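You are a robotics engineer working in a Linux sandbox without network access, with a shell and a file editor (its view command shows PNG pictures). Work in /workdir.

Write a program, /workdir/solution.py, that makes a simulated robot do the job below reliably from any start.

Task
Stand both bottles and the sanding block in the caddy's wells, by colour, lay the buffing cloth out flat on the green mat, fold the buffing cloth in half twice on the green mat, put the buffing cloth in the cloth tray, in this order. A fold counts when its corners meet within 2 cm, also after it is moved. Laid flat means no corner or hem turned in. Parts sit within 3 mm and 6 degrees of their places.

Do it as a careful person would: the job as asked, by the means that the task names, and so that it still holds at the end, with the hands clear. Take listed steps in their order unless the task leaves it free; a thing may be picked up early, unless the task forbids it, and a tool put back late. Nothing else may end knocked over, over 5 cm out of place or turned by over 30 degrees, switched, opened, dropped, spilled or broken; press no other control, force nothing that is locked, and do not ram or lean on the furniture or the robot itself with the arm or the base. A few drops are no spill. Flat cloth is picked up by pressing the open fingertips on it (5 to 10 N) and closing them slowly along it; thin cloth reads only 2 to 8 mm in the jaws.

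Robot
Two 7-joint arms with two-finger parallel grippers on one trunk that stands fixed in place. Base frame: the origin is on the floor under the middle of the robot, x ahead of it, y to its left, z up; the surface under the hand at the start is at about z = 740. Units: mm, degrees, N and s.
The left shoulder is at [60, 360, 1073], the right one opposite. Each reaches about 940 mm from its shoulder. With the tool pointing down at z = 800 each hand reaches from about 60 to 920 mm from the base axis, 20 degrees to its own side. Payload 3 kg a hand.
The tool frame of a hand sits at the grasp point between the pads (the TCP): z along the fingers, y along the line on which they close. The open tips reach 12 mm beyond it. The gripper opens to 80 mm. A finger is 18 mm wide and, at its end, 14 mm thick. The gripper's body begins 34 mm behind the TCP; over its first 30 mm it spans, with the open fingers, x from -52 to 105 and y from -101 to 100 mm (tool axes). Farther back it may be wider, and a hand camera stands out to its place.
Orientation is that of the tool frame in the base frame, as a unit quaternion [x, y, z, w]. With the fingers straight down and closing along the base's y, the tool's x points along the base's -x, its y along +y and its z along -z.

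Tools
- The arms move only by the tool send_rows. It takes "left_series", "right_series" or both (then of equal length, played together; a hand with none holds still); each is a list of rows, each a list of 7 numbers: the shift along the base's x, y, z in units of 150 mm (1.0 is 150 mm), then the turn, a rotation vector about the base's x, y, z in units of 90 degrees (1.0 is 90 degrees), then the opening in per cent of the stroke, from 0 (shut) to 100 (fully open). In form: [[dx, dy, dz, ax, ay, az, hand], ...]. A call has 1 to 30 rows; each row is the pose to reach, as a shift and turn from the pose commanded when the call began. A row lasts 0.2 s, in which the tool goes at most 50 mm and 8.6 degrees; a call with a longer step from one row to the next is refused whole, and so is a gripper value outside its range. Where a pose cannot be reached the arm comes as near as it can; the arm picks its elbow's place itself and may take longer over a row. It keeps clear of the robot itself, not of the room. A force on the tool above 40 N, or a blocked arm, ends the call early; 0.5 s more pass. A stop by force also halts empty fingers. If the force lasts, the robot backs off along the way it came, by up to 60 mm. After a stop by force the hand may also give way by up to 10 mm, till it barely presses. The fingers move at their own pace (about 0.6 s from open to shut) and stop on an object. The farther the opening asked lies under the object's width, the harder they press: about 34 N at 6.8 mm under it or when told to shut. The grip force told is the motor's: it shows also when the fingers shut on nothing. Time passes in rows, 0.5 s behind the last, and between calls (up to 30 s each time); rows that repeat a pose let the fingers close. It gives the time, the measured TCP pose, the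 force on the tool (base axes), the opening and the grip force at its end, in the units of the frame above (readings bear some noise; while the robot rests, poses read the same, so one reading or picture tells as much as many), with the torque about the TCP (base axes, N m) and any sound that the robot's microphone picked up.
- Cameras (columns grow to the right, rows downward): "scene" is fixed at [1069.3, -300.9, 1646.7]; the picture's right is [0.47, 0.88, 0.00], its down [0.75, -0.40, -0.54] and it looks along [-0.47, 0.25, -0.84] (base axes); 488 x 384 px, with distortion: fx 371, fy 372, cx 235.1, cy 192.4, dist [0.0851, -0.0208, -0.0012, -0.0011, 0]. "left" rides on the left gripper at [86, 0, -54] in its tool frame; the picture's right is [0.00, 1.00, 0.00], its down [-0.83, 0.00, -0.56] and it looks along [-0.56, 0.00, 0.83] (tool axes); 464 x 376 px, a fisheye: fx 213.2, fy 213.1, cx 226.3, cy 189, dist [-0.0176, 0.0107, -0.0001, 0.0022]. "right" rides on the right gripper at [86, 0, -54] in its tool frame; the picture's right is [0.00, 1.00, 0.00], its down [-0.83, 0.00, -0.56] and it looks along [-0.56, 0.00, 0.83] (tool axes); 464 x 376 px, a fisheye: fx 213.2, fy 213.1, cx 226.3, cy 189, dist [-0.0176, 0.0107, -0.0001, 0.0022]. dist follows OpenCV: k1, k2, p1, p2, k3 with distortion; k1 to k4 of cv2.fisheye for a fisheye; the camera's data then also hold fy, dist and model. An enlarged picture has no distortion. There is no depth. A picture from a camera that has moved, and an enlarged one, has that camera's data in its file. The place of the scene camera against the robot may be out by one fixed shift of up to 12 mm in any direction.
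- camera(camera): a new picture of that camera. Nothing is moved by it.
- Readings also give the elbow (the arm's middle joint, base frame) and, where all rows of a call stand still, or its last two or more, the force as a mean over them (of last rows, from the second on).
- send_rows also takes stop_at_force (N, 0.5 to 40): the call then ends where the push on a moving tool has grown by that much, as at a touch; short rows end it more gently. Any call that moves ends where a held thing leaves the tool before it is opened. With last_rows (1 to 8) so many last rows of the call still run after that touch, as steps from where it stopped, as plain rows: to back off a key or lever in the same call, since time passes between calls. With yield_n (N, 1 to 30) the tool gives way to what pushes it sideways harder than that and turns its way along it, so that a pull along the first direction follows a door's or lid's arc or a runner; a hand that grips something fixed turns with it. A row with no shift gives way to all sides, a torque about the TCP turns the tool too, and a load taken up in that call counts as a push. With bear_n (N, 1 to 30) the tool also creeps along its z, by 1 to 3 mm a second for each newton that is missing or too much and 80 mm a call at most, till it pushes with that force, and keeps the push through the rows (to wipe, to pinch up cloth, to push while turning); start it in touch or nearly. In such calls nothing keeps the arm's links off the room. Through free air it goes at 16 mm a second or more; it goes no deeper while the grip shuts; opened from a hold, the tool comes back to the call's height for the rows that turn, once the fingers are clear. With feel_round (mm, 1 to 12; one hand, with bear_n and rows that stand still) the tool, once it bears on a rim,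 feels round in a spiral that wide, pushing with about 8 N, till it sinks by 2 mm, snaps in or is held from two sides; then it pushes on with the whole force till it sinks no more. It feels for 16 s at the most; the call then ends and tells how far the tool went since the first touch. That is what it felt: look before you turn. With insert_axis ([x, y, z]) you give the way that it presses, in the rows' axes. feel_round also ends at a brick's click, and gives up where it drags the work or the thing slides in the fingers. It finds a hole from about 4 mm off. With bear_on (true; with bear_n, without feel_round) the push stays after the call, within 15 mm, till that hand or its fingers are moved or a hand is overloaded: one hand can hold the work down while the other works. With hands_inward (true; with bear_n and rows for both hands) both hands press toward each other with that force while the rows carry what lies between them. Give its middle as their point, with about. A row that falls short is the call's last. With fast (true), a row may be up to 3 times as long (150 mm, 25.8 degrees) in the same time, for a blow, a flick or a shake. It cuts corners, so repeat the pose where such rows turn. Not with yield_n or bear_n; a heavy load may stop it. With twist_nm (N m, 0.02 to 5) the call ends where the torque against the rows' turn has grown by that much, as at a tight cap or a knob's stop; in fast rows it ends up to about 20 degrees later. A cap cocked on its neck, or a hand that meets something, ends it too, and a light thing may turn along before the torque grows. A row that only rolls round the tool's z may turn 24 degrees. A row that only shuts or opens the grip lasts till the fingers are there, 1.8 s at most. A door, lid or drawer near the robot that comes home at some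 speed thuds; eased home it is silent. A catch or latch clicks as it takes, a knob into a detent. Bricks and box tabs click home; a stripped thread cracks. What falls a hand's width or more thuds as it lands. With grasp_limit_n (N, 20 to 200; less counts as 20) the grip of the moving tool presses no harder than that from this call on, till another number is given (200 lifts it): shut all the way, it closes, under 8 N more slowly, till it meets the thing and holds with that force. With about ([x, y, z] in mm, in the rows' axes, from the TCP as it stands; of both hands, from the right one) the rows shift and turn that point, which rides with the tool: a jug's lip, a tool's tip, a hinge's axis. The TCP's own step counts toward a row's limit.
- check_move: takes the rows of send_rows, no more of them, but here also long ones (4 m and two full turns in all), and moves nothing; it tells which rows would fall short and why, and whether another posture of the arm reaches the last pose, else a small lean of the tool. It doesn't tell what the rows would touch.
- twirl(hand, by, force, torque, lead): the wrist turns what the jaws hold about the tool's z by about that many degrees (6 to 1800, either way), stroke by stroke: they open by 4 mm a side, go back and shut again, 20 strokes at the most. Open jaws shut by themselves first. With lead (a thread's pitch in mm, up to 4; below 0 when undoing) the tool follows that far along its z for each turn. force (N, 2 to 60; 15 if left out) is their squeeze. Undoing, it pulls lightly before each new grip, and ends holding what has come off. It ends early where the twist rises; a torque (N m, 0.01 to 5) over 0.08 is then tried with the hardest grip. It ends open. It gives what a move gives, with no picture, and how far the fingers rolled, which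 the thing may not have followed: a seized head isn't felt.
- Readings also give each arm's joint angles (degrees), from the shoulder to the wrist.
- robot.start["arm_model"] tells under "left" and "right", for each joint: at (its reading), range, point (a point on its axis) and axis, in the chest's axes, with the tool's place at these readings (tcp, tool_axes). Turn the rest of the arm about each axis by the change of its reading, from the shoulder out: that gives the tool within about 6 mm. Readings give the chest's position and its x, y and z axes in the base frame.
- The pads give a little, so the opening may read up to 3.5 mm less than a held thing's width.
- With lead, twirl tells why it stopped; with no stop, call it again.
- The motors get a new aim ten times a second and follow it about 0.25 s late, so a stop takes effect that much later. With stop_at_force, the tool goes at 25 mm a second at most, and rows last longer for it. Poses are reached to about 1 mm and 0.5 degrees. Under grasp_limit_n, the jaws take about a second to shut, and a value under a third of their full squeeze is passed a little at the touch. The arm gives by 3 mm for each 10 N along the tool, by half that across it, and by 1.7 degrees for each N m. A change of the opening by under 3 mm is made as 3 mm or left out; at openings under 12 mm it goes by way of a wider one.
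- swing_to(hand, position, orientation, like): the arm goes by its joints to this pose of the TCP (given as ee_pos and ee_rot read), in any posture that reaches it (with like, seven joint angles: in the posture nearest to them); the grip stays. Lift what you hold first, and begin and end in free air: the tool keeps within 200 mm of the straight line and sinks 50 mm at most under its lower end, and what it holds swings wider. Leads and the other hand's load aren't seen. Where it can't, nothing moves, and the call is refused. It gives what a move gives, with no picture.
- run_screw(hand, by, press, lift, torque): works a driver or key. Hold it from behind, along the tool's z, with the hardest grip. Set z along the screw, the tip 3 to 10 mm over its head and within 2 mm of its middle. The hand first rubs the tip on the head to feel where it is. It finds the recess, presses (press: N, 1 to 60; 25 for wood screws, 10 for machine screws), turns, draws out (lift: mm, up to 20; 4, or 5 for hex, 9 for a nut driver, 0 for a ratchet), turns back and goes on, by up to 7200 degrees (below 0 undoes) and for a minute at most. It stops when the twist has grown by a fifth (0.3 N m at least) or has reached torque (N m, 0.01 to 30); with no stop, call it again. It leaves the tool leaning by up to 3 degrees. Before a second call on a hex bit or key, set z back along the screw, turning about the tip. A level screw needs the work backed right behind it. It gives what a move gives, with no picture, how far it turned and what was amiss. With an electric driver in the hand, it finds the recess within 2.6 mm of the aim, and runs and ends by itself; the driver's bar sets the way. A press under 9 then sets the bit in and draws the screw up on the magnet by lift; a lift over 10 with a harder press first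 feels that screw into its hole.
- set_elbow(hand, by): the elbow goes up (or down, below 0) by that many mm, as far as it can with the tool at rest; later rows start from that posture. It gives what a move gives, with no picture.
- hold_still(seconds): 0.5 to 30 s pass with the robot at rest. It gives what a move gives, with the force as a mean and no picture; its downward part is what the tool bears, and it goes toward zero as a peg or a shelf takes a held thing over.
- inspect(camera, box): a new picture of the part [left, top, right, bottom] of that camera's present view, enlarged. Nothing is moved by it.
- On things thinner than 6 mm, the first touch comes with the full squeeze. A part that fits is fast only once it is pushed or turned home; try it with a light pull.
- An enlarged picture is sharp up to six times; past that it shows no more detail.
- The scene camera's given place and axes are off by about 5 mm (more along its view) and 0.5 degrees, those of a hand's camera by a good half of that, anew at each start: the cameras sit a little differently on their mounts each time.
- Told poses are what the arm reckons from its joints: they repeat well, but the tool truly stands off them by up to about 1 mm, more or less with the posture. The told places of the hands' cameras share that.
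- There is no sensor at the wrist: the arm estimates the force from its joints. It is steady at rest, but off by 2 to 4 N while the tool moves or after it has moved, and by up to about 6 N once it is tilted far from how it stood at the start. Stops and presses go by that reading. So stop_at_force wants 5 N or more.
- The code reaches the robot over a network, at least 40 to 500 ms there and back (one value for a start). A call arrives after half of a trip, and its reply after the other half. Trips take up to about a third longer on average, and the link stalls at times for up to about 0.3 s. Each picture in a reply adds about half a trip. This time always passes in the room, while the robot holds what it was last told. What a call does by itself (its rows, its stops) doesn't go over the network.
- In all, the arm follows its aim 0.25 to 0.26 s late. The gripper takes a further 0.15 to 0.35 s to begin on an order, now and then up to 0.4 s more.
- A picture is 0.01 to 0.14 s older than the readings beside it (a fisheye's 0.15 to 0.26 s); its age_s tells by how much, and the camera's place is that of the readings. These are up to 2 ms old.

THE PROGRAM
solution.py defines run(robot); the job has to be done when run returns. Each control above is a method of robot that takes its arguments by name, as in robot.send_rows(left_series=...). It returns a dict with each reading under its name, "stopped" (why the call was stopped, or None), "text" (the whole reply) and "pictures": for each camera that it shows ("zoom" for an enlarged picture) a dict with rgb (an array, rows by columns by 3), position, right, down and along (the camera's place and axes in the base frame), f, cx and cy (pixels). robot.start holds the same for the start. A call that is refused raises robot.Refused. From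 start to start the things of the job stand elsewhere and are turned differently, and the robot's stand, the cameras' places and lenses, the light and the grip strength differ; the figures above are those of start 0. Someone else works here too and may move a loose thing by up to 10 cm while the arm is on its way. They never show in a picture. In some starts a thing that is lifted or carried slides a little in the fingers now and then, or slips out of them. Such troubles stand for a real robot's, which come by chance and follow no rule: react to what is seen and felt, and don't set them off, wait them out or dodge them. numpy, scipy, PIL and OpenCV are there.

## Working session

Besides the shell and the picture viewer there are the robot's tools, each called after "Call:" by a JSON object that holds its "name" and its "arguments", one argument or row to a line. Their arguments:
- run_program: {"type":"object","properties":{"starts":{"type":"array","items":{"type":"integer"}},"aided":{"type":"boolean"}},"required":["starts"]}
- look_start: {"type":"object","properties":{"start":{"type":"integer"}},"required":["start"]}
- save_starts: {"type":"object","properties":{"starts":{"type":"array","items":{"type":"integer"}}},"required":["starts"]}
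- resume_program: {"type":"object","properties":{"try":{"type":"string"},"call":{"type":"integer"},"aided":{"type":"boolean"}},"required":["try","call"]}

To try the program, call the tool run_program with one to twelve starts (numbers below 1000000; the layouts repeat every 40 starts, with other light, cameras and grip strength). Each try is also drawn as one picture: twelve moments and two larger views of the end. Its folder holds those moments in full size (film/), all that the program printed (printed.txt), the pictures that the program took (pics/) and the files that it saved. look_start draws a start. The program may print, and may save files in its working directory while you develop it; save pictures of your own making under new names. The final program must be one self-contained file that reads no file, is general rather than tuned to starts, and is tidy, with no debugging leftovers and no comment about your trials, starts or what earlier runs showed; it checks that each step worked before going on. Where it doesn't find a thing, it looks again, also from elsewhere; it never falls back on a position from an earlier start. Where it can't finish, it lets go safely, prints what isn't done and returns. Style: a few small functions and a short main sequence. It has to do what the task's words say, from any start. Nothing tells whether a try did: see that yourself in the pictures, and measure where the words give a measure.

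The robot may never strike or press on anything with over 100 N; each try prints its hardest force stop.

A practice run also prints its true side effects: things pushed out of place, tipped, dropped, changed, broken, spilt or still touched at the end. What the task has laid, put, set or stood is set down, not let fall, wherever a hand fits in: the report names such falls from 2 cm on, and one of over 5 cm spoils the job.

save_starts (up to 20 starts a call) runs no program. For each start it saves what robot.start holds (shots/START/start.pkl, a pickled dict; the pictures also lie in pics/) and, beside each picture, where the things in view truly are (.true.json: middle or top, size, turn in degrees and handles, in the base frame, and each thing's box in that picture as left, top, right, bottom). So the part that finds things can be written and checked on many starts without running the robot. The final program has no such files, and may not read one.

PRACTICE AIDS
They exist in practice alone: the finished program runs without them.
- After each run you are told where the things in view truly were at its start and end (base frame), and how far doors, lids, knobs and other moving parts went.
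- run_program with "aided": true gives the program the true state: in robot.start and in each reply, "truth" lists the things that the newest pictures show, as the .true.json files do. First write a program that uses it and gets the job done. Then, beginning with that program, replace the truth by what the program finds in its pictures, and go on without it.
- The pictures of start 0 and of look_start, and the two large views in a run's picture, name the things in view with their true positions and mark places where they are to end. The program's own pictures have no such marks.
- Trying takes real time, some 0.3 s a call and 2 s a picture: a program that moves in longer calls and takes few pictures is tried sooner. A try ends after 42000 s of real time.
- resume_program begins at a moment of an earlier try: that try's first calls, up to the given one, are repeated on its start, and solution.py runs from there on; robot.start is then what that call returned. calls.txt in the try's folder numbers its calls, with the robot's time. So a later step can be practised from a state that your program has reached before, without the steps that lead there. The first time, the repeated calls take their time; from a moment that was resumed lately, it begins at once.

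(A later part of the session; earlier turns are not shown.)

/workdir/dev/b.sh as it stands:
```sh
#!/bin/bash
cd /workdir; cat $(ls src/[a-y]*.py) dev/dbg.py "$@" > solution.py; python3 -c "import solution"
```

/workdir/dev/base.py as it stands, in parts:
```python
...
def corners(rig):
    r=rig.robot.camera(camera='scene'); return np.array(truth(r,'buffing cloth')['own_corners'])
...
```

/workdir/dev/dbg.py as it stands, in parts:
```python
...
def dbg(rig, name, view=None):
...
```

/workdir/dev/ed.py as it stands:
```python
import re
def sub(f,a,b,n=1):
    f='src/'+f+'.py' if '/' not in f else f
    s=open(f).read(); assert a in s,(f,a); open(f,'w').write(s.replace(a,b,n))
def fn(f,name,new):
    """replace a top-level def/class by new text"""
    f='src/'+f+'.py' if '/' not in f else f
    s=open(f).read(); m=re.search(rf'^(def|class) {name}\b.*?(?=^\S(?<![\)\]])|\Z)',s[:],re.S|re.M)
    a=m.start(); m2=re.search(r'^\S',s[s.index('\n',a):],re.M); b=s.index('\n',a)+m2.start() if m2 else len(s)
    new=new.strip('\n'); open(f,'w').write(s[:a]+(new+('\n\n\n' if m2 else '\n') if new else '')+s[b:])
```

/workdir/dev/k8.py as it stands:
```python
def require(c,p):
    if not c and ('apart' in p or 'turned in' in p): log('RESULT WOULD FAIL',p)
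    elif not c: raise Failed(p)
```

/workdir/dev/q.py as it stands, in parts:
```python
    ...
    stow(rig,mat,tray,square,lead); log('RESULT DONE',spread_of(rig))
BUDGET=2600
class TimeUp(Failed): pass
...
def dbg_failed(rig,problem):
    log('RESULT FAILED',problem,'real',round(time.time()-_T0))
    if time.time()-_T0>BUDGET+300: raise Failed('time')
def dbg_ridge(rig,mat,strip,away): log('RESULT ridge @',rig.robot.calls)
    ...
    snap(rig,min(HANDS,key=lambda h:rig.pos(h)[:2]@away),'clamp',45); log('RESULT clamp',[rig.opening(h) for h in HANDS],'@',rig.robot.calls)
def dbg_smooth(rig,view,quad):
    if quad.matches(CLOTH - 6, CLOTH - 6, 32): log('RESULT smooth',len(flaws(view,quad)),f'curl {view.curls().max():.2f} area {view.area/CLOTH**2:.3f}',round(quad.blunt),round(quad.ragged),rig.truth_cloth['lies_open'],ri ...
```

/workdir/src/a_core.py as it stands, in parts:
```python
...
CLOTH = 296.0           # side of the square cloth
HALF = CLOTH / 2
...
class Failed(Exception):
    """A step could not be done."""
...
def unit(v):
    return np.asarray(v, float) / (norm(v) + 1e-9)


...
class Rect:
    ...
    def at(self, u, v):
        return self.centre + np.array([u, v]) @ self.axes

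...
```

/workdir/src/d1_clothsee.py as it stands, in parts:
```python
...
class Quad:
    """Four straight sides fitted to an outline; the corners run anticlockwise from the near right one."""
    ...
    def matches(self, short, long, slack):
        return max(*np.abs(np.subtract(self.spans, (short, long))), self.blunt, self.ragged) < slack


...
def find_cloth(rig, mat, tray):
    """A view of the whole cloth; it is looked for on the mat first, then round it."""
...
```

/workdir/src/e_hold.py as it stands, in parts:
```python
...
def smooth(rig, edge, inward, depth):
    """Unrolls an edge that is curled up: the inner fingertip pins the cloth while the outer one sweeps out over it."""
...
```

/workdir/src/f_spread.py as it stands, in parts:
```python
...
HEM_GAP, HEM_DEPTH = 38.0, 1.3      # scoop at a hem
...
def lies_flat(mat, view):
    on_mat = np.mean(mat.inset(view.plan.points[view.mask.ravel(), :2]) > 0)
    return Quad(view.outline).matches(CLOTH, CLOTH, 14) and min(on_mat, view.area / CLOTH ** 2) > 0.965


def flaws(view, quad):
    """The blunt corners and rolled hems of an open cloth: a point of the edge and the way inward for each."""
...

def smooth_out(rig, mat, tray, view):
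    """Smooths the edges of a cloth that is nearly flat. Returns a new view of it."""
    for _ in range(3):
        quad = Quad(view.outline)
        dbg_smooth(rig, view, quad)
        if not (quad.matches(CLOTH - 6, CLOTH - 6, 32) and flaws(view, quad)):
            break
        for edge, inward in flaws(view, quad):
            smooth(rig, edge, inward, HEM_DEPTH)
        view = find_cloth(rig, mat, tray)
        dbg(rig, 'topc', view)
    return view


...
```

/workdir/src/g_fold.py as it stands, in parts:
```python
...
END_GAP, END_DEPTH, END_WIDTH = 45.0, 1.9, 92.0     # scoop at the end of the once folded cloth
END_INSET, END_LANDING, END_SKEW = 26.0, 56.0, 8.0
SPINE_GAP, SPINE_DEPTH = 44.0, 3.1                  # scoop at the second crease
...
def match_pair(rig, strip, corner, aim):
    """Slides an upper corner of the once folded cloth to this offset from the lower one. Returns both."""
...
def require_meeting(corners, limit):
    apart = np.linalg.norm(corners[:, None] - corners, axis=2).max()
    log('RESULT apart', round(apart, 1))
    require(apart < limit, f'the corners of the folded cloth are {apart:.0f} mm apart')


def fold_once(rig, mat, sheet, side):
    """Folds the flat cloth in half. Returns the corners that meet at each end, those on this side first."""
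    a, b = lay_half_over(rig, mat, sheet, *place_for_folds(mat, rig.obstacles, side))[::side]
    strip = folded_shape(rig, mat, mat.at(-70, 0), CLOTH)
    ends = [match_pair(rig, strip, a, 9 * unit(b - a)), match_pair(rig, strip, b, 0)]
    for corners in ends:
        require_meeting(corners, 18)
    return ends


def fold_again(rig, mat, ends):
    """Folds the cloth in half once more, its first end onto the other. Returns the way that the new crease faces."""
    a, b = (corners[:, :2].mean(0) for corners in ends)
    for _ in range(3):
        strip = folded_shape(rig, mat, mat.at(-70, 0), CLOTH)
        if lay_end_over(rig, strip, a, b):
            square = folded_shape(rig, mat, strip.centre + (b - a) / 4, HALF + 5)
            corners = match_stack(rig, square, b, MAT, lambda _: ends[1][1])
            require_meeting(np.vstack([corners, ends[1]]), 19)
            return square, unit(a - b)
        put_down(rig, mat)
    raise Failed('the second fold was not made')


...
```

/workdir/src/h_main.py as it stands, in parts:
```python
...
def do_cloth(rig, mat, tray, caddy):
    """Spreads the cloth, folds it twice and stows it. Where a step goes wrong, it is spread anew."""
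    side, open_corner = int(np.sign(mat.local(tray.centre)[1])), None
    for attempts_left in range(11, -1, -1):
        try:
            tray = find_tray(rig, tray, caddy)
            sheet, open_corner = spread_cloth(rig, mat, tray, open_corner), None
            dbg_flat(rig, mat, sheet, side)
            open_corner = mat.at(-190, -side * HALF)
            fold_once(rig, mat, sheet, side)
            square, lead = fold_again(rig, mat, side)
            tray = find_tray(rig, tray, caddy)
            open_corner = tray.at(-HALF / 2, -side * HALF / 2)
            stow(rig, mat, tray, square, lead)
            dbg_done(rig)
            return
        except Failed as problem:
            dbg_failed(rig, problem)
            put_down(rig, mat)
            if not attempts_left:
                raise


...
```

View /workdir/dev/m1.png

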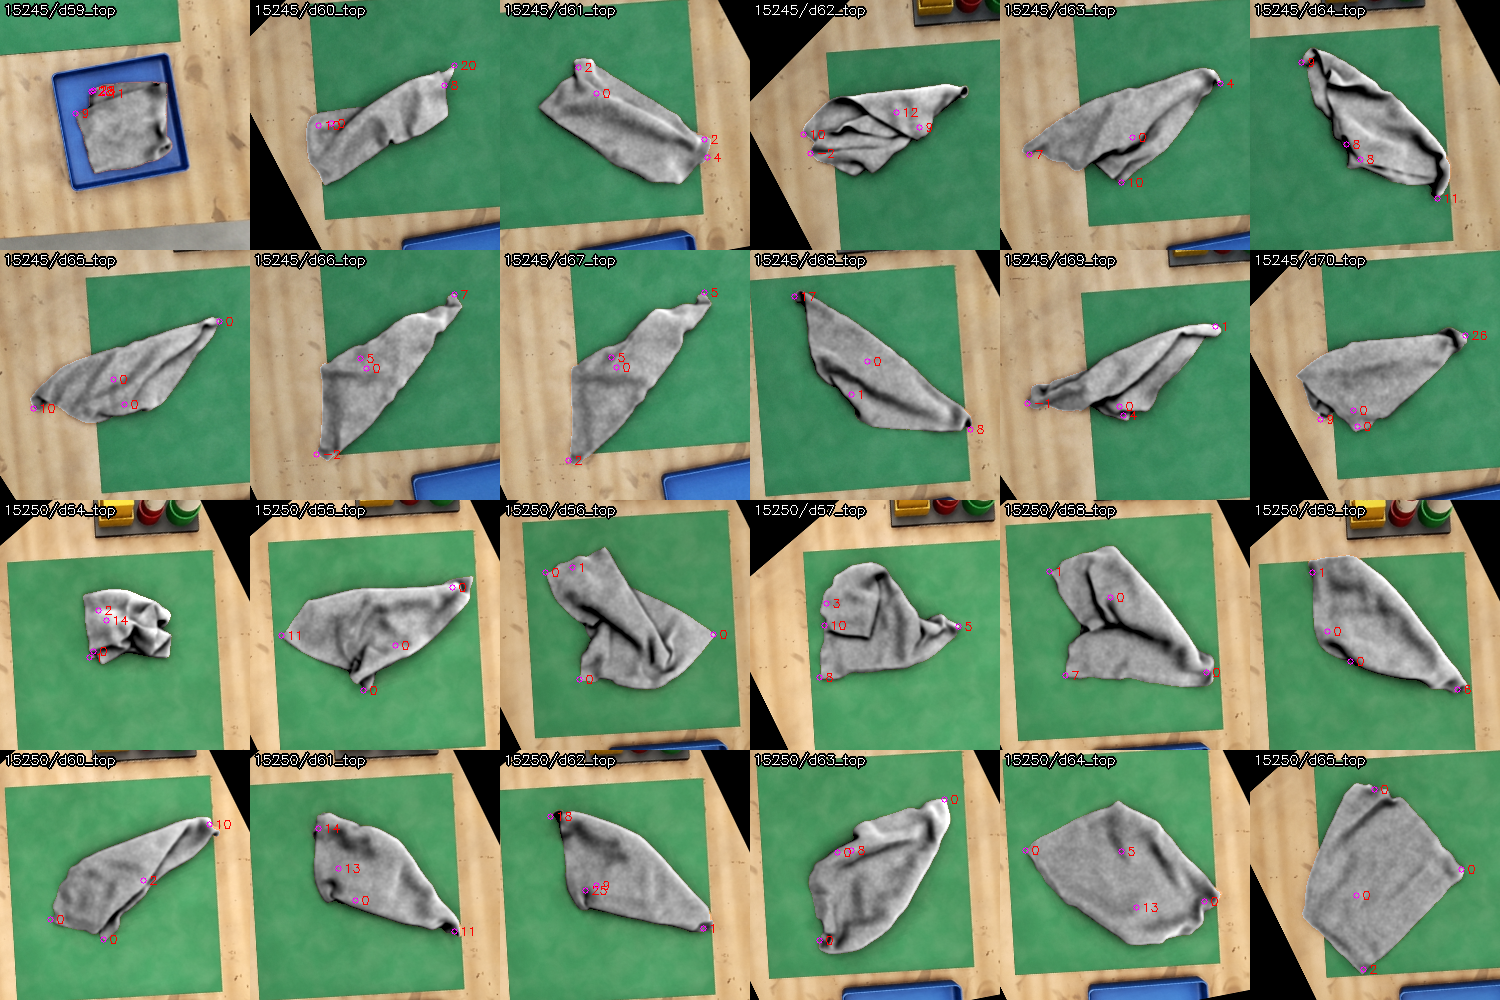

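```bash
cd /workdir; python3 - <<'EOF'
import sys;sys.path.insert(0,'dev')
from ed import *
sub('h_main','''            open_corner = mat.at(-190, -side * HALF)
            fold_once(rig, mat, sheet, side)
            square, lead = fold_again(rig, mat, side)
''','''            open_corner = mat.at(-190, -side * HALF)
            ends = fold_once(rig, mat, sheet, side)
            square, lead = fold_again(rig, mat, ends)
''')
sub('g_fold',"    ends = [match_pair(rig, strip, a, 9 * unit(b - a)), match_pair(rig, strip, b, 0)]\n    for corners in ends:\n        require_meeting(corners, 18)\n",
"    out = unit(strip.middles[3] - strip.centre)\n    ends = [match_pair(rig, strip, a, NEST[0] * unit(b - a) + NEST[1] * out), match_pair(rig, strip, b, 0)]\n    for corners in ends:\n        require_meeting(corners, 18)\n")
sub('g_fold',"END_INSET, END_LANDING, END_SKEW = 26.0, 56.0, 8.0","END_INSET, END_LANDING, END_SKEW = 26.0, 47.0, 3.0\nNEST = (20, 11)")
sub('g_fold',"a, b = (corners[:, :2].mean(0) for corners in ends)","a, b = (corners[1, :2] for corners in ends)")
fn('f_spread','smooth_out','''def smooth_out(rig, mat, tray, view):
    """Smooths the edges of a cloth that is nearly flat. Returns a new view of it."""
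    for again in (False, True):
        quad = Quad(view.outline)
        dbg_smooth(rig, view, quad)
        if not (quad.matches(CLOTH - 6, CLOTH - 6, 32) and flaws(view, quad)) or again and lies_flat(mat, view):
            break
        for edge, inward in flaws(view, quad):
            smooth(rig, edge, inward, HEM_DEPTH)
        view = find_cloth(rig, mat, tray)
        dbg(rig, 'topc', view)
    return view
''')
sub('dev/q.py','BUDGET=2600','BUDGET=0')
sub('dev/q.py',"    if time.time()-_T0>BUDGET+300: raise Failed('time')","    if time.time()-_T0>BUDGET: raise Failed('time')")
sub('dev/q.py',"def dbg_smooth(rig,view,quad):\n","def dbg_smooth(rig,view,quad):\n    if time.time()-_T0>BUDGET+1300: raise Failed('time')\n")
EOF
dev/b.sh dev/q.py dev/k8.py; grep -v -E 'STOP|settle' runs/152_start43/log.txt | cut -c1-130 | head -60
```

```text
p01_wide t 9.2 call 6 []
caddy [ 735.8 -285.8  740.     2.7] 0.82 0.71
calibrated [ 736.7 -284.4  740.     2.9] 0.97 [-2.84  2.05  1.18  0.18 -0.07  0.14]
p02_close t 24.8 call 14 [[46.3, 23.3, -42.9, 111.8, 23.1, 42.8, -85.1]]
   seated? sanding block 0.52 0.43 0.57
   seated? sealant bottle 0.63 0.37 0.67
   seated? polish bottle 0.47 0.21 0.69
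close [ 737.1 -284.3  740.     3. ] [736.0, -283.0, 754.0]
   sanding block [ 627.2 -383.3  740.    73.5] 0.97 False
   sealant bottle [ 5.254e+02 -3.728e+02  7.400e+02 -5.000e-01] 0.71 False
   polish bottle [ 803.6 -379.5  740.    25.3] 0.8 False
order [('sealant bottle', 0), ('sanding block', 24), ('polish bottle', 1)]
hover sealant bottle [-0.2  0.3  0.  34.6] 0.82 [ 525. -373.  804.   45.    0.    0.   56.]
p03_hover t 31.8 call 17 [[52.2, 14.8, -50.6, 143.5, 24.3, 29.0, -63.4]]
grip 32.2 30.6 [ 525.  -373.1  803.8]
carried [21, 21, 67, 67, 67, 67, 67, 67, 67, 49, 49, 49, 49] 21.3
p04_wide t 46.0 call 25 []
caddy [ 738.5 -286.2  740.     2.8] 0.77 0.71
p05_close t 49.5 call 27 [[43.7, 22.8, -40.0, 111.4, 21.2, 42.3, -83.5]]
   seated? sanding block 0.52 0.44 0.57
   seated? sealant bottle 0.4 0.24 0.46
   seated? polish bottle 0.49 0.22 0.69
close [ 737.1 -284.3  740.     3. ] [736.0, -283.0, 754.0]
   sanding block [ 627.1 -384.   740.    73.2] 0.98 False
   sealant bottle [ 697.1 -387.   740.   244.9] 0.7 True
   polish bottle [ 802.4 -380.2  740.    32.5] 0.79 False
order [('sanding block', 13), ('polish bottle', 0)]
hover sanding block [ 0.2  1.   0.  -0. ] 0.96 [ 627. -384.  777.   73.    0.    0.   52.]
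p06_hover t 57.8 call 30 [[32.5, 33.3, -33.6, 121.5, 32.8, 34.2, -97.9]]
grip 30.1 31.1 [ 627.2 -382.8  777.3]
carried [21, 21, 21, 21, 49, 49, 49, 49, 49, 49, 49, 49, 49] 0.0
p07_wide t 68.7 call 37 []
caddy [ 738.  -285.7  740.     2.9] 0.77 0.7
p08_close t 72.1 call 39 [[43.4, 22.9, -39.7, 111.3, 21.5, 42.5, -83.9]]
   seated? sanding block 0.52 0.44 0.57
   seated? sealant bottle 0.4 0.23 0.46
   seated? polish bottle 0.47 0.22 0.69
close [ 737.1 -283.9  740.     3. ] [736.0, -283.0, 754.0]
   sanding block [ 630.8 -381.3  740.    64. ] 0.99 False
   sealant bottle [ 696.2 -386.4  740.   243.6] 0.7 True
   polish bottle [ 802.8 -379.3  740.    -4.1] 0.81 False
p09_blocktop t 84.5 call 43 [[34.5, 20.5, -34.3, 124.1, 17.6, 40.2, -120.5]]
ink {None: 0.069, 0: 0.0, 90: 0.0, 180: 0.0, 270: 0.0} [49.5 29.5 46. ] [ 630. -381.  740.   64.]
order [('sanding block', 21), ('polish bottle', 0)]
hover sanding block [ 0.4 -0.1  0.  -0.5] 0.96 [ 630. -381.  777.   64.    0.    0.   52.]
p10_hover t 92.5 call 46 [[31.2, 33.1, -32.1, 121.0, 31.3, 33.9, -87.4]]
grip 30.1 31.3 [ 630.6 -380.9  776.3]
carried [21, 21, 21, 49, 49, 49, 49, 49, 49, 49, 49] 0.0
p11_wide t 105.1 call 54 []
caddy [ 737.8 -286.1  740.     2.7] 0.81 0.68
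p12_close t 108.5 call 56 [[27.9, 19.1, -22.9, 112.1, 11.3, 40.8, -77.6]]
   seated? sanding block 0.52 0.44 0.57
   seated? sealant bottle 0.41 0.23 0.47
   seated? polish bottle 0.47 0.22 0.69
close [ 736.9 -284.7  740.     2.9] [736.0, -283.0, 754.0]
   sanding block [ 639.  -358.7  740.    47.2] 0.99 False
   sealant bottle [ 695.3 -386.6  740.   242.8] 0.7 True
   polish bottle [ 801.9 -379.9  740.    31. ] 0.79 False
p13_blocktop t 121.3 call 60 [[21.7, 20.2, -19.1, 121.2, 10.2, 39.9, -96.0]]
ink {None: 0.082, 0: 0.004, 90: 0.0, 180: 0.0, 270: 0.001} [49.5 29.5 46. ] [ 639. -358.  740.   49.]
```

```bash
cd /workdir; cat src/c2_parts.py
```

```text
# ---------------------------------------------------------------- filling the caddy

PLAY = 22.0             # by which the open fingers are wider than a part
SLIDE = 21.0            # room under a carried part, which may slide in the fingers


def holding(hand, shape, place, yaw, tilt, depth):
    """The pose that holds a part at a place; the fingers tilt about the line on which they close."""
    width = shape.size[1 if shape.round or abs(wrap(yaw - place[3], 180)) < 45 else 0]
    return pose(place, place[2] + shape.top - depth, yaw_for(hand, place, yaw), tilt * way(yaw), width + PLAY)


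def easiest(hand, poses, obstacles):
    return min(((awkwardness(hand, q, obstacles), q) for q in poses), key=lambda e: e[0])


def best_grasp(hand, part, seat, obstacles):
    """The cost and the two poses of the best way to take a part and to seat it."""
    shape, options = part.shape, []
    grips = [(range(0, 360, 15), d) for d in (28, 21)] if shape.round else [((0, 180), 9), ((90, 270), 9)]
    for tilt in (0, -12, 12, -24, 24, -36, 36, -45, -54):
        if options and min(o[0] for o in options) < abs(tilt) / 3:
            break
        for rank, (turns, depth) in enumerate(grips):
            (to_take, take), (to_give, give) = (
                easiest(hand, [holding(hand, shape, p, p[3] + turn, tilt, depth) for turn in turns], obstacles)
                for p in (part.place, seat))
            options.append((to_take + to_give + abs(tilt) / 3 + 8 * rank, take, give))
    return min(options, key=lambda o: o[0])


def surroundings(part, parts, caddy, clutter, seated=()):
    """Points over all that stands round a part, with some of the others thought of as seated."""
    others = [p for p in parts if p is not part]
    return np.vstack([clutter] + [put(p.sleeve[1::2], caddy) for p in others]
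                     + [put(p.shape.skin, p.seat(caddy) if p in seated else p.place) for p in others])


def next_part(hand, parts, loose, caddy, clutter):
    """Picks the order that leaves the hand most room. Returns its first part with its cost and poses."""
    orders = [[(p, frozenset(order[:i])) for i, p in enumerate(order)] for order in itertools.permutations(loose)]
    plans = {(p, done): best_grasp(hand, p, p.seat(caddy), surroundings(p, parts, caddy, clutter, done))
             for p, done in set(itertools.chain(*orders))}
    order = min(orders, key=lambda steps: sum(plans[s][0] for s in steps))
    log('order', [(s[0].name, round(plans[s][0])) for s in order])
    return (order[0][0], *plans[order[0]])


def grips(rig, hand, q):
    """Whether the fingers press on a thing as wide as the one that a pose was made for."""
    return abs(rig.opening(hand) + 1 - (q[6] - PLAY)) < 5 and rig.read[hand + '_gripper_force'] > 8


def take_part(rig, hand, part, q):
    """Hovers over a part, makes sure that it is still there, and grips it."""
    rig.move({hand: [changed(q, z=BENCH + 290), changed(q, z=BENCH + 180)]})
    if not rig.move({hand: [changed(q, z=BENCH + part.shape.top + 28)]}, hold=2, exact=True, stop_at_force=12):
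        cam = picture(rig, hand)
        score, place = fit_part(cam, colour_mask(cam['rgb'], part.colour), part.shape, part.place)
        turn = 0 if part.shape.round else place[3] - part.place[3]
        log('hover', part.name, (place - part.place).round(1), round(score, 2), q.round())
        dbg_pic(rig, 'hover')
        q = changed(q, xy=put(q[:3] - part.place[:3], [*place[:3], turn])[:2], yaw=q[3] + turn,
                    lean=q[4:6] @ way(q[3]) * way(q[3] + turn))
        if (score > 0.5 and norm(place[:2] - part.place[:2]) < 14
                and not rig.move({hand: [q]}, step=20, exact=True, stop_at_force=10)):
            rig.grip([hand], [q[6] - PLAY + 4, 0, 0])
            log('grip', rig.opening(hand), rig.read[hand + '_gripper_force'], rig.pos(hand))
            if grips(rig, hand, q):
                return True
            rig.grip([hand], [q[6]])
    rig.rise(hand, BENCH + 180)
    return False


def carry_way(start, goal, vias, obstacles):
    """Poses that carry an upright part by way of some points, no higher than what is in the way calls for."""
    corners = np.array([start[:2], *vias, goal[:2]])
    run = np.r_[0, np.cumsum(np.linalg.norm(np.diff(corners, axis=0), axis=1))]
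    tilt, foot = goal[4:6] @ way(goal[3]), min(start[2], goal[2])
    path, lifts = [], []
    for t in np.linspace(0, 1, 3 + int(max(abs(goal[3] - start[3]) / 7, run[-1] / 22))):
        yaw = start[3] + t * (goal[3] - start[3])
        q = pose([np.interp(t * run[-1], run, c) for c in corners.T], foot, yaw, tilt * way(yaw), 0)
        lift = max([BENCH, *obstacles[np.linalg.norm(obstacles[:, :2] - q[:2], axis=1) < 42, 2]]) - BENCH + SLIDE
        while lift < 130 and clearance(changed(q, z=foot + lift, gap=goal[6] - PLAY), obstacles) < 9:
            lift += 12
        path.append(q)
        lifts.append(min(lift, 150))
    lifts[0], lifts[-1] = max(lifts[0], start[2] - foot), max(lifts[-1], WELL_RIM - BENCH + SLIDE)
    return [changed(q, z=foot + lift) for q, lift in zip(path, ndimage.maximum_filter1d(lifts, 3))]


def lower_part(rig, hand, goal):
    """Lowers the held part till it stands, feeling for the hole if it meets a rim. Tells whether it went down."""
    def height():
        return rig.pos(hand)[2] - goal[2]

    if rig.move({hand: [changed(goal, z=goal[2] + 20 + SLIDE, gap=0)]}, step=20, exact=True) or not grips(rig, hand, goal):
        return False
    rig.move({hand: [changed(goal, z=goal[2] - 2, gap=0)]}, step=5, exact=True, stop_at_force=8)
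    log('seat', (rig.pos(hand) - goal[:3]).round(1), rig.read[hand + '_ft_force'])
    for _ in range(2):
        if 3 < height() < 19 and grips(rig, hand, goal):
            rig.move({hand: [changed(rig.measured(hand, 0), z=goal[2] - 1)]}, step=3, exact=True, stop_at_force=10)
            log('pushed', (rig.pos(hand) - goal[:3]).round(1))
    if 13 < height() < 26 and grips(rig, hand, goal):
        rig.grip([hand], [0] * 3, bear_n=10, feel_round=6, insert_axis=[0, 0, -1])
        log('felt', (rig.pos(hand) - goal[:3]).round(1))
    return height() <= 13


def release_part(rig, hand):
    rig.grip([hand], [min(rig.opening(hand) + 16, 80)])
    rig.rise(hand, max(rig.pos(hand)[2], BENCH + 170))


def seat_part(rig, hand, part, take, give, beside, obstacles):
    """Takes a part into its well from the side; one that will not go in is stood back on the bench."""
    if not take_part(rig, hand, part, take):
        return
    start, gate = rig.aim[hand], give[:2] + 75 * beside
    detour = 90 * left_of(unit(gate - start[:2]))
    path = min((carry_way(start, give, vias, obstacles) for vias in
                ([], [gate], *([(start[:2] + gate) / 2 + k * detour, gate] for k in (-1, 1)))),
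               key=lambda poses: sum(q[2] - start[2] + 10 for q in poses))
    stopped = rig.move({hand: path}, step=28, exact=True)
    log('carried', [int(q[2] - start[2]) for q in path], rig.opening(hand))
    if (stopped or not lower_part(rig, hand, give)) and grips(rig, hand, give):
        reached = np.argmin([norm(q[:2] - rig.pos(hand)[:2]) for q in path])
        rig.move({hand: [changed(q, z=q[2] + 10) for q in path[reached::-1]]}, step=28, exact=True)
        rig.move({hand: [start]}, step=5, exact=True, stop_at_force=8)
    part.dropped |= not grips(rig, hand, give)
    release_part(rig, hand)


def stand_up(rig, hand, part, obstacles):
    """Takes a fallen part near its top, turns it upright and sets it down."""
    shape, place = part.shape, part.place
    reach = shape.size[0] / 2 - 9
    xy, low, high = place[:2] + reach * way(place[3]), max(shape.top / 2, shape.top - 9 - 20 * (len(shape.pieces) > 1)), shape.size[0] - 9
    spots = [xy] + [xy + 60 * way(a) for a in range(0, 360, 60)]
    options = []
    for flip, tilt in itertools.product((1, -1), (10, 20, 28, 36, 45)):
        yaw, gap = place[3] + 90 - 90 * flip, shape.size[1] + PLAY
        after = flip * min(90 - tilt, 62 if high < 50 else 80)
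        take = pose(xy, BENCH + low, yaw_for(hand, xy, yaw), -flip * tilt * way(yaw), gap)
        cost, give = easiest(hand, [pose(s, BENCH + high + 1, yaw_for(hand, s, a), after * way(a), gap)
                                    for s in spots if np.linalg.norm(obstacles[:, :2] - s, axis=1).min() > 55 or s is xy
                                    for a in heading(flip * outward(hand, s)) + np.arange(-60, 61, 20)], obstacles)
        options.append((cost + awkwardness(hand, take, obstacles) + 0.3 * abs(after) + 90 - tilt - abs(after), take, give))
    cost, take, give = min(options, key=lambda o: o[0])
    log('stand up', round(cost), take.round(), give.round())
    if cost < 300 and take_part(rig, hand, part, take):
        take = rig.aim[hand]
        tilts = np.linspace(take[4:6] @ way(take[3]), give[4:6] @ way(give[3]), 20)
        path = [changed(q, z=BENCH + 210, lean=t * way(q[3]), gap=0) for q, t in zip(np.linspace(take, give, 20), tilts)]
        if not rig.move({hand: path + [changed(give, z=give[2] + 70, gap=0)]}, exact=True):
            rig.move({hand: [changed(give, z=give[2] - 3, gap=0)]}, step=5, exact=True, stop_at_force=6)
        log('stood', rig.pos(hand) - give[:3])
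        release_part(rig, hand)


def fill_caddy(rig, mat, tray):
    """Stands the three parts in their wells. Returns points all over the filled caddy."""
    side = -np.sign(mat.local(tray.centre)[1])
    hand, around = 'left' if side > 0 else 'right', mat.at(0, side * 310)
    parts = make_parts()
    loose, misses, calibrated = parts, 0, False
    for attempt in range(16):
        cam = look_over_parts(rig, hand, around, misses)
        dbg_pic(rig, 'wide')
        caddy = spot_caddy(cam, parts, around)
        misses += 1
        if misses > 7:
            break
        if caddy is None:
            continue
        around = (mat.at(0, side * 330) + caddy[:2]) / 2
        if not calibrated:
            calibrated = calibrate(rig, hand, parts, caddy)
            cam = remounted(cam, rig.mount[hand])
        caddy, loose = check_caddy(rig, hand, parts, caddy)
        sleeves = np.vstack([put(p.sleeve[1::2], caddy) for p in parts])
        if not loose:
            return np.vstack([put(p.shape.skin, p.place) for p in parts] + [sleeves])
        if not all(spot_part(cam, p, caddy) for p in loose):
            continue
        misses, clutter = 0, spot_clutter(cam, caddy, mat)
        if parts[0] in loose and parts[0].dropped:
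            find_block_top(rig, hand, parts[0])
        rig.settle(hand, ELBOW_IN)
        fallen, upright = ([p for p in loose if p.shape.fallen == state] for state in (True, False))
        part, cost, take, give = next_part(hand, parts, upright, caddy, clutter) if upright else [np.inf] * 4
        if fallen and cost > 100:
            part = fallen[attempt % len(fallen)]
        obstacles = np.vstack([surroundings(part, parts, caddy, clutter), sleeves])
        if part.shape.fallen:
            stand_up(rig, hand, part, obstacles)
        else:
            seat_part(rig, hand, part, take, give, side * mat.axes[1], obstacles)
    raise Failed('not in the caddy: ' + ', '.join(p.name for p in loose))
```

Call:
{"name": "run_program", "arguments": {
  "starts": [0,1,3,5,7,9,13,14,15,16,18,12],
  "aided": true
}}

```text
start 0: the program ran to its end; ended at 871 s after 404 calls; force stops 1, the hardest at 52 N; side effects: none; picture: runs/153_start0/film.png
truly, at the start (base frame, mm): polish bottle middle [852.0, -316.0, 790.0], turned -155.0 degrees; sealant bottle middle [525.0, -319.0, 786.0], turned 58.0 degrees; sanding block middle [676.0, -437.0, 763.0], turned -91.0 degrees; buffing cloth middle [568.0, 45.0, 763.0], its own corners [[608.0, -19.0, 743.0], [663.0, 52.0, 767.0], [519.0, 28.0, 743.0], [504.0, -41.0, 753.0]], 22% lying open; green mat top [609.0, -15.0, 742.0], turned 90.0 degrees; cloth tray top [691.0, 353.0, 744.0], turned 73.0 degrees; polishing caddy middle [680.0, -285.0, 754.0], turned -180.0 degrees; red plug middle [583.0, -530.0, 746.0], turned 90.0 degrees; right lamp cluster middle [485.0, -601.0, 804.0], turned 90.0 degrees; red plug middle [583.0, -580.0, 746.0], turned 90.0 degrees; red test lead middle [702.0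, -555.0, 742.0]; cloth tray middle [691.0, 353.0, 752.0], turned 73.0 degrees; blue plug middle [583.0, -630.0, 746.0], turned 90.0 degrees; blue plug middle [583.0, -680.0, 746.0], turned 90.0 degrees
truly, at the end (base frame, mm): polish bottle middle [743.0, -284.0, 798.0], turned -46.0 degrees; sealant bottle middle [683.0, -285.0, 794.0], turned 30.0 degrees; sanding block middle [622.0, -286.0, 771.0], turned 0.0 degrees; buffing cloth middle [687.0, 349.0, 749.0], its own corners [[617.0, 294.0, 745.0], [610.0, 310.0, 754.0], [591.0, 300.0, 747.0], [592.0, 295.0, 745.0]], 28% lying open; green mat top [609.0, -15.0, 742.0], turned 90.0 degrees; cloth tray top [691.0, 353.0, 744.0], turned 73.0 degrees; right lamp cluster middle [485.0, -601.0, 804.0], turned 90.0 degrees

start 1: the program ran to its end; ended at 796 s after 353 calls; force stops 0; side effects: none; picture: runs/153_start1/film.png
truly, at the start (base frame, mm): polish bottle middle [469.0, 362.0, 790.0], turned 165.0 degrees; sealant bottle middle [713.0, 391.0, 786.0], turned 54.0 degrees; sanding block middle [623.0, 385.0, 763.0], turned 14.0 degrees; buffing cloth middle [671.0, 64.0, 763.0], its own corners [[608.0, 93.0, 746.0], [598.0, 2.0, 760.0], [724.0, 95.0, 743.0], [688.0, 166.0, 743.0]], 23% lying open; green mat top [676.0, 40.0, 742.0], turned -90.0 degrees; cloth tray top [654.0, -304.0, 744.0], turned -99.0 degrees; blue test lead middle [590.0, 681.0, 742.0]; cloth tray middle [654.0, -304.0, 752.0], turned -99.0 degrees; red test lead middle [590.0, 581.0, 742.0]
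truly, at the end (base frame, mm): polish bottle middle [547.0, 311.0, 798.0], turned 178.0 degrees; sealant bottle middle [605.0, 311.0, 794.0], turned 85.0 degrees; sanding block middle [666.0, 310.0, 771.0], turned -1.0 degrees; buffing cloth middle [657.0, -303.0, 749.0], its own corners [[607.0, -228.0, 745.0], [618.0, -210.0, 761.0], [613.0, -217.0, 755.0], [591.0, -243.0, 746.0]], 28% lying open; green mat top [676.0, 40.0, 742.0], turned -90.0 degrees; cloth tray top [654.0, -304.0, 744.0], turned -99.0 degrees

start 3: the program ran to its end; ended at 1102 s after 471 calls; force stops 2, the hardest at 70 N; side effects: none; picture: runs/153_start3/film.png
truly, at the start (base frame, mm): polish bottle middle [803.0, -377.0, 790.0], turned 156.0 degrees; sealant bottle middle [525.0, -371.0, 786.0], turned -92.0 degrees; sanding block middle [627.0, -382.0, 763.0], turned -106.0 degrees; buffing cloth middle [662.0, -13.0, 762.0], its own corners [[716.0, -37.0, 743.0], [752.0, 25.0, 758.0], [599.0, -42.0, 743.0], [603.0, -103.0, 747.0]], 23% lying open; green mat top [650.0, -18.0, 742.0], turned 93.0 degrees; cloth tray top [747.0, 351.0, 744.0], turned 92.0 degrees; wiring chart middle [407.0, -824.0, 930.0], turned 93.0 degrees; right lamp cluster middle [559.0, -609.0, 804.0], turned 93.0 degrees; breakout box middle [562.0, -815.0, 786.0], turned 93.0 degrees; cloth tray middle [747.0, 351.0, 752.0], turned 92.0 degrees
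truly, at the end (base frame, mm): polish bottle middle [798.0, -279.0, 798.0], turned 125.0 degrees; sealant bottle middle [740.0, -283.0, 794.0], turned -79.0 degrees; sanding block middle [678.0, -287.0, 771.0], turned -177.0 degrees; buffing cloth middle [747.0, 345.0, 750.0], its own corners [[701.0, 266.0, 747.0], [700.0, 273.0, 769.0], [685.0, 277.0, 745.0], [683.0, 265.0, 750.0]], 25% lying open; green mat top [650.0, -18.0, 742.0], turned 93.0 degrees; cloth tray top [747.0, 351.0, 744.0], turned 92.0 degrees; right lamp cluster middle [559.0, -609.0, 804.0], turned 93.0 degrees

start 5: the program ran to its end; ended at 554 s after 203 calls; force stops 0; side effects: none; picture: runs/153_start5/film.png
truly, at the start (base frame, mm): polish bottle middle [763.0, -383.0, 790.0], turned -50.0 degrees; sealant bottle middle [537.0, -292.0, 786.0], turned -34.0 degrees; sanding block middle [659.0, -336.0, 763.0], turned -30.0 degrees; buffing cloth middle [646.0, 117.0, 762.0], its own corners [[696.0, 48.0, 743.0], [738.0, 115.0, 757.0], [568.0, 120.0, 743.0], [608.0, 59.0, 754.0]], 24% lying open; green mat top [686.0, 50.0, 742.0], turned 86.0 degrees; cloth tray top [773.0, 383.0, 744.0], turned 80.0 degrees; right lamp cluster middle [518.0, -525.0, 804.0], turned 86.0 degrees; red plug middle [621.0, -462.0, 746.0], turned 86.0 degrees; cloth tray middle [773.0, 383.0, 752.0], turned 80.0 degrees; polishing caddy middle [736.0, -225.0, 754.0], turned 176.0 degrees; red plug middle [617.0, -512.0, 746.0], turned 86.0 degrees
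truly, at the end (base frame, mm): polish bottle middle [797.0, -230.0, 798.0], turned -73.0 degrees; sealant bottle middle [740.0, -225.0, 794.0], turned -37.0 degrees; sanding block middle [842.0, -459.0, 765.0], turned -46.0 degrees; buffing cloth middle [646.0, 117.0, 762.0], its own corners [[696.0, 48.0, 743.0], [738.0, 115.0, 757.0], [568.0, 120.0, 743.0], [608.0, 59.0, 754.0]], 24% lying open; green mat top [686.0, 50.0, 742.0], turned 86.0 degrees; cloth tray top [773.0, 383.0, 744.0], turned 80.0 degrees; right lamp cluster middle [518.0, -525.0, 804.0], turned 86.0 degrees; wiring chart middle [339.0, -717.0, 930.0], turned 86.0 degrees
The job is not done: not in the caddy: sanding block

start 7: the program ran to its end; ended at 897 s after 404 calls; force stops 0; side effects: none; picture: runs/153_start7/film.png
truly, at the start (base frame, mm): polish bottle middle [906.0, -379.0, 790.0], turned 58.0 degrees; sealant bottle middle [674.0, -315.0, 786.0], turned 119.0 degrees; sanding block middle [645.0, -244.0, 763.0], turned -7.0 degrees; buffing cloth middle [686.0, 74.0, 761.0], its own corners [[751.0, 57.0, 743.0], [772.0, 139.0, 759.0], [653.0, 61.0, 759.0], [629.0, -25.0, 752.0]], 23% lying open; green mat top [705.0, 66.0, 742.0], turned 96.0 degrees; cloth tray top [700.0, 440.0, 744.0], turned 76.0 degrees; wiring chart middle [498.0, -750.0, 930.0], turned 96.0 degrees; cloth tray middle [700.0, 440.0, 752.0], turned 76.0 degrees; right lamp cluster middle [640.0, -529.0, 804.0], turned 96.0 degrees; breakout box middle [653.0, -734.0, 786.0], turned 96.0 degrees
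truly, at the end (base frame, mm): polish bottle middle [865.0, -190.0, 798.0], turned 124.0 degrees; sealant bottle middle [806.0, -195.0, 794.0], turned 98.0 degrees; sanding block middle [745.0, -202.0, 771.0], turned 6.0 degrees; buffing cloth middle [702.0, 446.0, 749.0], its own corners [[622.0, 375.0, 751.0], [621.0, 393.0, 750.0], [620.0, 396.0, 747.0], [625.0, 384.0, 755.0]], 26% lying open; green mat top [705.0, 66.0, 742.0], turned 96.0 degrees; cloth tray top [700.0, 440.0, 744.0], turned 76.0 degrees; wiring chart middle [498.0, -750.0, 930.0], turned 96.0 degrees; right lamp cluster middle [640.0, -529.0, 804.0], turned 96.0 degrees

start 9: the program ran to its end; ended at 896 s after 372 calls; force stops 0; side effects: none; picture: runs/153_start9/film.png
truly, at the start (base frame, mm): polish bottle middle [442.0, 392.0, 790.0], turned 20.0 degrees; sealant bottle middle [742.0, 475.0, 786.0], turned -79.0 degrees; sanding block middle [531.0, 466.0, 763.0], turned 99.0 degrees; buffing cloth middle [697.0, 166.0, 764.0], its own corners [[642.0, 178.0, 743.0], [634.0, 95.0, 753.0], [737.0, 210.0, 743.0], [690.0, 285.0, 751.0]], 21% lying open; green mat top [695.0, 104.0, 742.0], turned -82.0 degrees; cloth tray top [690.0, -249.0, 744.0], turned -79.0 degrees; blue test lead middle [515.0, 725.0, 742.0]; red test lead middle [529.0, 626.0, 742.0]; cloth tray middle [690.0, -249.0, 752.0], turned -79.0 degrees; blue plug middle [629.0, 766.0, 746.0], turned -82.0 degrees; green plug middle [622.0, 816.0, 746.0], turned -82.0 degrees; blue plug middle [636.0, 717.0, 746.0], turned -82.0 degrees
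truly, at the end (base frame, mm): polish bottle middle [525.0, 352.0, 798.0], turned 39.0 degrees; sealant bottle middle [583.0, 361.0, 794.0], turned -43.0 degrees; sanding block middle [645.0, 369.0, 771.0], turned -172.0 degrees; buffing cloth middle [698.0, -253.0, 749.0], its own corners [[625.0, -197.0, 757.0], [628.0, -183.0, 762.0], [633.0, -179.0, 750.0], [624.0, -187.0, 745.0]], 25% lying open; green mat top [695.0, 104.0, 742.0], turned -82.0 degrees; cloth tray top [690.0, -249.0, 744.0], turned -79.0 degrees

start 13: the program ran to its end; ended at 1026 s after 388 calls; force stops 0; side effects: none; picture: runs/153_start13/film.png
truly, at the start (base frame, mm): polish bottle middle [783.0, -376.0, 790.0], turned 135.0 degrees; sealant bottle middle [525.0, -263.0, 786.0], turned -147.0 degrees; sanding block middle [701.0, -372.0, 763.0], turned 3.0 degrees; buffing cloth middle [554.0, -41.0, 761.0], its own corners [[608.0, -46.0, 743.0], [618.0, 29.0, 766.0], [522.0, -80.0, 743.0], [559.0, -147.0, 748.0]], 23% lying open; green mat top [638.0, 34.0, 742.0], turned 88.0 degrees; cloth tray top [811.0, 352.0, 744.0], turned 83.0 degrees; polishing caddy middle [700.0, -238.0, 754.0], turned 178.0 degrees; red plug middle [594.0, -480.0, 746.0], turned 88.0 degrees; right lamp cluster middle [494.0, -546.0, 804.0], turned 88.0 degrees; red test lead middle [712.0, -508.0, 742.0]; red plug middle [593.0, -530.0, 746.0], turned 88.0 degrees; blue plug middle [591.0, -579.0, 746.0], turned 88.0 degrees; cloth tray middle [811.0, 352.0, 752.0], turned 83.0 degrees; blue test lead middle [709.0, -608.0, 742.0]
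truly, at the end (base frame, mm): polish bottle middle [762.0, -239.0, 798.0], turned 147.0 degrees; sealant bottle middle [703.0, -237.0, 794.0], turned 124.0 degrees; sanding block middle [642.0, -235.0, 771.0], turned -2.0 degrees; buffing cloth middle [818.0, 346.0, 748.0], its own corners [[751.0, 276.0, 745.0], [750.0, 281.0, 754.0], [745.0, 270.0, 750.0], [750.0, 273.0, 747.0]], 27% lying open; green mat top [638.0, 34.0, 742.0], turned 88.0 degrees; cloth tray top [811.0, 352.0, 744.0], turned 83.0 degrees; right lamp cluster middle [494.0, -546.0, 804.0], turned 88.0 degrees; wiring chart middle [324.0, -746.0, 930.0], turned 88.0 degrees

start 14: the program ran to its end; ended at 724 s after 348 calls; force stops 0; side effects: none; picture: runs/153_start14/film.png
truly, at the start (base frame, mm): polish bottle middle [871.0, -199.0, 790.0], turned -47.0 degrees; sealant bottle middle [648.0, -206.0, 786.0], turned 137.0 degrees; sanding block middle [717.0, -303.0, 763.0], turned -109.0 degrees; buffing cloth middle [632.0, 199.0, 761.0], its own corners [[674.0, 166.0, 743.0], [711.0, 243.0, 762.0], [582.0, 173.0, 743.0], [610.0, 106.0, 743.0]], 22% lying open; green mat top [709.0, 166.0, 742.0], turned 81.0 degrees; cloth tray top [820.0, 501.0, 744.0], turned 94.0 degrees; red plug middle [605.0, -339.0, 746.0], turned 81.0 degrees; right lamp cluster middle [498.0, -394.0, 804.0], turned 81.0 degrees; red plug middle [598.0, -388.0, 746.0], turned 81.0 degrees; red test lead middle [719.0, -382.0, 742.0]; polishing caddy middle [738.0, -111.0, 754.0], turned 171.0 degrees; blue plug middle [590.0, -438.0, 746.0], turned 81.0 degrees; blue test lead middle [704.0, -481.0, 742.0]; blue plug middle [583.0, -487.0, 746.0], turned 81.0 degrees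; green plug middle [575.0, -537.0, 746.0], turned 81.0 degrees; breakout box middle [458.0, -595.0, 786.0], turned 81.0 degrees
truly, at the end (base frame, mm): polish bottle middle [800.0, -121.0, 798.0], turned -19.0 degrees; sealant bottle middle [742.0, -111.0, 794.0], turned 84.0 degrees; sanding block middle [681.0, -102.0, 771.0], turned 171.0 degrees; buffing cloth middle [831.0, 508.0, 749.0], its own corners [[777.0, 433.0, 766.0], [777.0, 416.0, 758.0], [787.0, 421.0, 748.0], [775.0, 430.0, 745.0]], 27% lying open; green mat top [709.0, 166.0, 742.0], turned 81.0 degrees; cloth tray top [820.0, 501.0, 744.0], turned 94.0 degrees; wiring chart middle [305.0, -572.0, 930.0], turned 81.0 degrees; right lamp cluster middle [498.0, -394.0, 804.0], turned 81.0 degrees; breakout box middle [458.0, -595.0, 786.0], turned 81.0 degrees

start 15: the program ran to its end; ended at 956 s after 380 calls; force stops 0; side effects: none; picture: runs/153_start15/film.png
truly, at the start (base frame, mm): polish bottle middle [963.0, -307.0, 790.0], turned 12.0 degrees; sealant bottle middle [617.0, -353.0, 786.0], turned -155.0 degrees; sanding block middle [695.0, -257.0, 763.0], turned -53.0 degrees; buffing cloth middle [751.0, 13.0, 763.0], its own corners [[817.0, -12.0, 743.0], [830.0, 68.0, 770.0], [699.0, -29.0, 749.0], [746.0, -82.0, 745.0]], 22% lying open; green mat top [724.0, 32.0, 742.0], turned 98.0 degrees; cloth tray top [680.0, 388.0, 744.0], turned 114.0 degrees; cloth tray middle [680.0, 388.0, 752.0], turned 114.0 degrees; right lamp cluster middle [679.0, -565.0, 804.0], turned 98.0 degrees; red plug middle [767.0, -482.0, 746.0], turned 98.0 degrees; polishing caddy middle [830.0, -226.0, 754.0], turned -172.0 degrees; red plug middle [773.0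, -532.0, 746.0], turned 98.0 degrees
truly, at the end (base frame, mm): polish bottle middle [892.0, -218.0, 798.0], turned -21.0 degrees; sealant bottle middle [833.0, -225.0, 794.0], turned 161.0 degrees; sanding block middle [772.0, -234.0, 771.0], turned -172.0 degrees; buffing cloth middle [673.0, 394.0, 749.0], its own corners [[627.0, 317.0, 750.0], [632.0, 306.0, 765.0], [625.0, 300.0, 745.0], [655.0, 309.0, 745.0]], 27% lying open; green mat top [724.0, 32.0, 742.0], turned 98.0 degrees; cloth tray top [680.0, 388.0, 744.0], turned 114.0 degrees

start 16: the program ran to its end; ended at 1308 s after 487 calls; force stops 0; side effects: none; picture: runs/153_start16/film.png
truly, at the start (base frame, mm): polish bottle middle [577.0, 442.0, 790.0], turned 43.0 degrees; sealant bottle middle [776.0, 553.0, 786.0], turned -138.0 degrees; sanding block middle [706.0, 540.0, 763.0], turned -161.0 degrees; buffing cloth middle [726.0, 51.0, 761.0], its own corners [[687.0, 90.0, 743.0], [637.0, 21.0, 757.0], [748.0, 90.0, 748.0], [761.0, 142.0, 745.0]], 20% lying open; green mat top [739.0, 107.0, 742.0], turned -79.0 degrees; cloth tray top [715.0, -262.0, 744.0], turned -65.0 degrees; blue test lead middle [530.0, 719.0, 742.0]; red test lead middle [549.0, 621.0, 742.0]
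truly, at the end (base frame, mm): polish bottle middle [558.0, 347.0, 798.0], turned 56.0 degrees; sealant bottle middle [616.0, 359.0, 794.0], turned 133.0 degrees; sanding block middle [678.0, 370.0, 771.0], turned 11.0 degrees; buffing cloth middle [722.0, -270.0, 751.0], its own corners [[641.0, -307.0, 747.0], [669.0, -286.0, 747.0], [621.0, -214.0, 751.0], [618.0, -195.0, 760.0]], 32% lying open; green mat top [739.0, 107.0, 742.0], turned -79.0 degrees; cloth tray top [715.0, -262.0, 744.0], turned -65.0 degrees
The job is not done: time

start 18: the program ran to its end; ended at 969 s after 406 calls; force stops 3, the hardest at 62 N; side effects: none; picture: runs/153_start18/film.png
truly, at the start (base frame, mm): polish bottle middle [940.0, -252.0, 790.0], turned -38.0 degrees; sealant bottle middle [683.0, -404.0, 786.0], turned -77.0 degrees; sanding block middle [752.0, -359.0, 763.0], turned 88.0 degrees; buffing cloth middle [674.0, 37.0, 765.0], its own corners [[719.0, -6.0, 743.0], [745.0, 62.0, 767.0], [589.0, 20.0, 743.0], [618.0, -48.0, 757.0]], 22% lying open; green mat top [653.0, 34.0, 742.0], turned 97.0 degrees; cloth tray top [626.0, 388.0, 744.0], turned 98.0 degrees; cloth tray middle [626.0, 388.0, 752.0], turned 98.0 degrees; polishing caddy middle [754.0, -226.0, 754.0], turned -173.0 degrees; red plug middle [684.0, -481.0, 746.0], turned 97.0 degrees; right lamp cluster middle [595.0, -562.0, 804.0], turned 97.0 degrees; red plug middle [690.0, -531.0, 746.0], turned 97.0 degrees; red test lead middle [805.0, -492.0, 742.0]; blue plug middle [696.0, -580.0, 746.0], turned 97.0 degrees; blue plug middle [701.0, -630.0, 746.0], turned 97.0 degrees; blue test lead middle [817.0, -592.0, 742.0]
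truly, at the end (base frame, mm): polish bottle middle [815.0, -218.0, 798.0], turned -99.0 degrees; sealant bottle middle [758.0, -225.0, 794.0], turned 80.0 degrees; sanding block middle [696.0, -233.0, 771.0], turned 7.0 degrees; buffing cloth middle [633.0, 375.0, 749.0], its own corners [[584.0, 281.0, 753.0], [583.0, 296.0, 752.0], [580.0, 300.0, 757.0], [579.0, 291.0, 749.0]], 27% lying open; green mat top [653.0, 34.0, 742.0], turned 97.0 degrees; cloth tray top [626.0, 388.0, 744.0], turned 98.0 degrees; right lamp cluster middle [595.0, -562.0, 804.0], turned 97.0 degrees

start 12: the program ran to its end; ended at 228 s after 112 calls; force stops 0; side effects: none; picture: runs/153_start12/film.png
truly, at the start (base frame, mm): polish bottle middle [434.0, 390.0, 790.0], turned -80.0 degrees; sealant bottle middle [597.0, 360.0, 786.0], turned -23.0 degrees; sanding block middle [666.0, 415.0, 763.0], turned 30.0 degrees; buffing cloth middle [685.0, 35.0, 764.0], its own corners [[624.0, 109.0, 743.0], [599.0, 32.0, 760.0], [769.0, 46.0, 743.0], [734.0, 107.0, 764.0]], 22% lying open; green mat top [680.0, 2.0, 742.0], turned -88.0 degrees; cloth tray top [650.0, -344.0, 744.0], turned -91.0 degrees; cloth tray middle [650.0, -344.0, 752.0], turned -91.0 degrees; polishing caddy middle [600.0, 270.0, 754.0], turned 2.0 degrees; red test lead middle [570.0, 539.0, 742.0]
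truly, at the end (base frame, mm): polish bottle middle [538.0, 268.0, 798.0], turned -99.0 degrees; sealant bottle middle [608.0, 262.0, 802.0], turned 4.0 degrees; sanding block middle [659.0, 272.0, 771.0], turned 2.0 degrees; buffing cloth middle [685.0, 35.0, 764.0], its own corners [[624.0, 109.0, 743.0], [599.0, 32.0, 760.0], [769.0, 46.0, 743.0], [734.0, 107.0, 764.0]], 22% lying open; green mat top [680.0, 2.0, 742.0], turned -88.0 degrees; cloth tray top [650.0, -344.0, 744.0], turned -91.0 degrees
The job is not done: not in the caddy: sealant bottle
```

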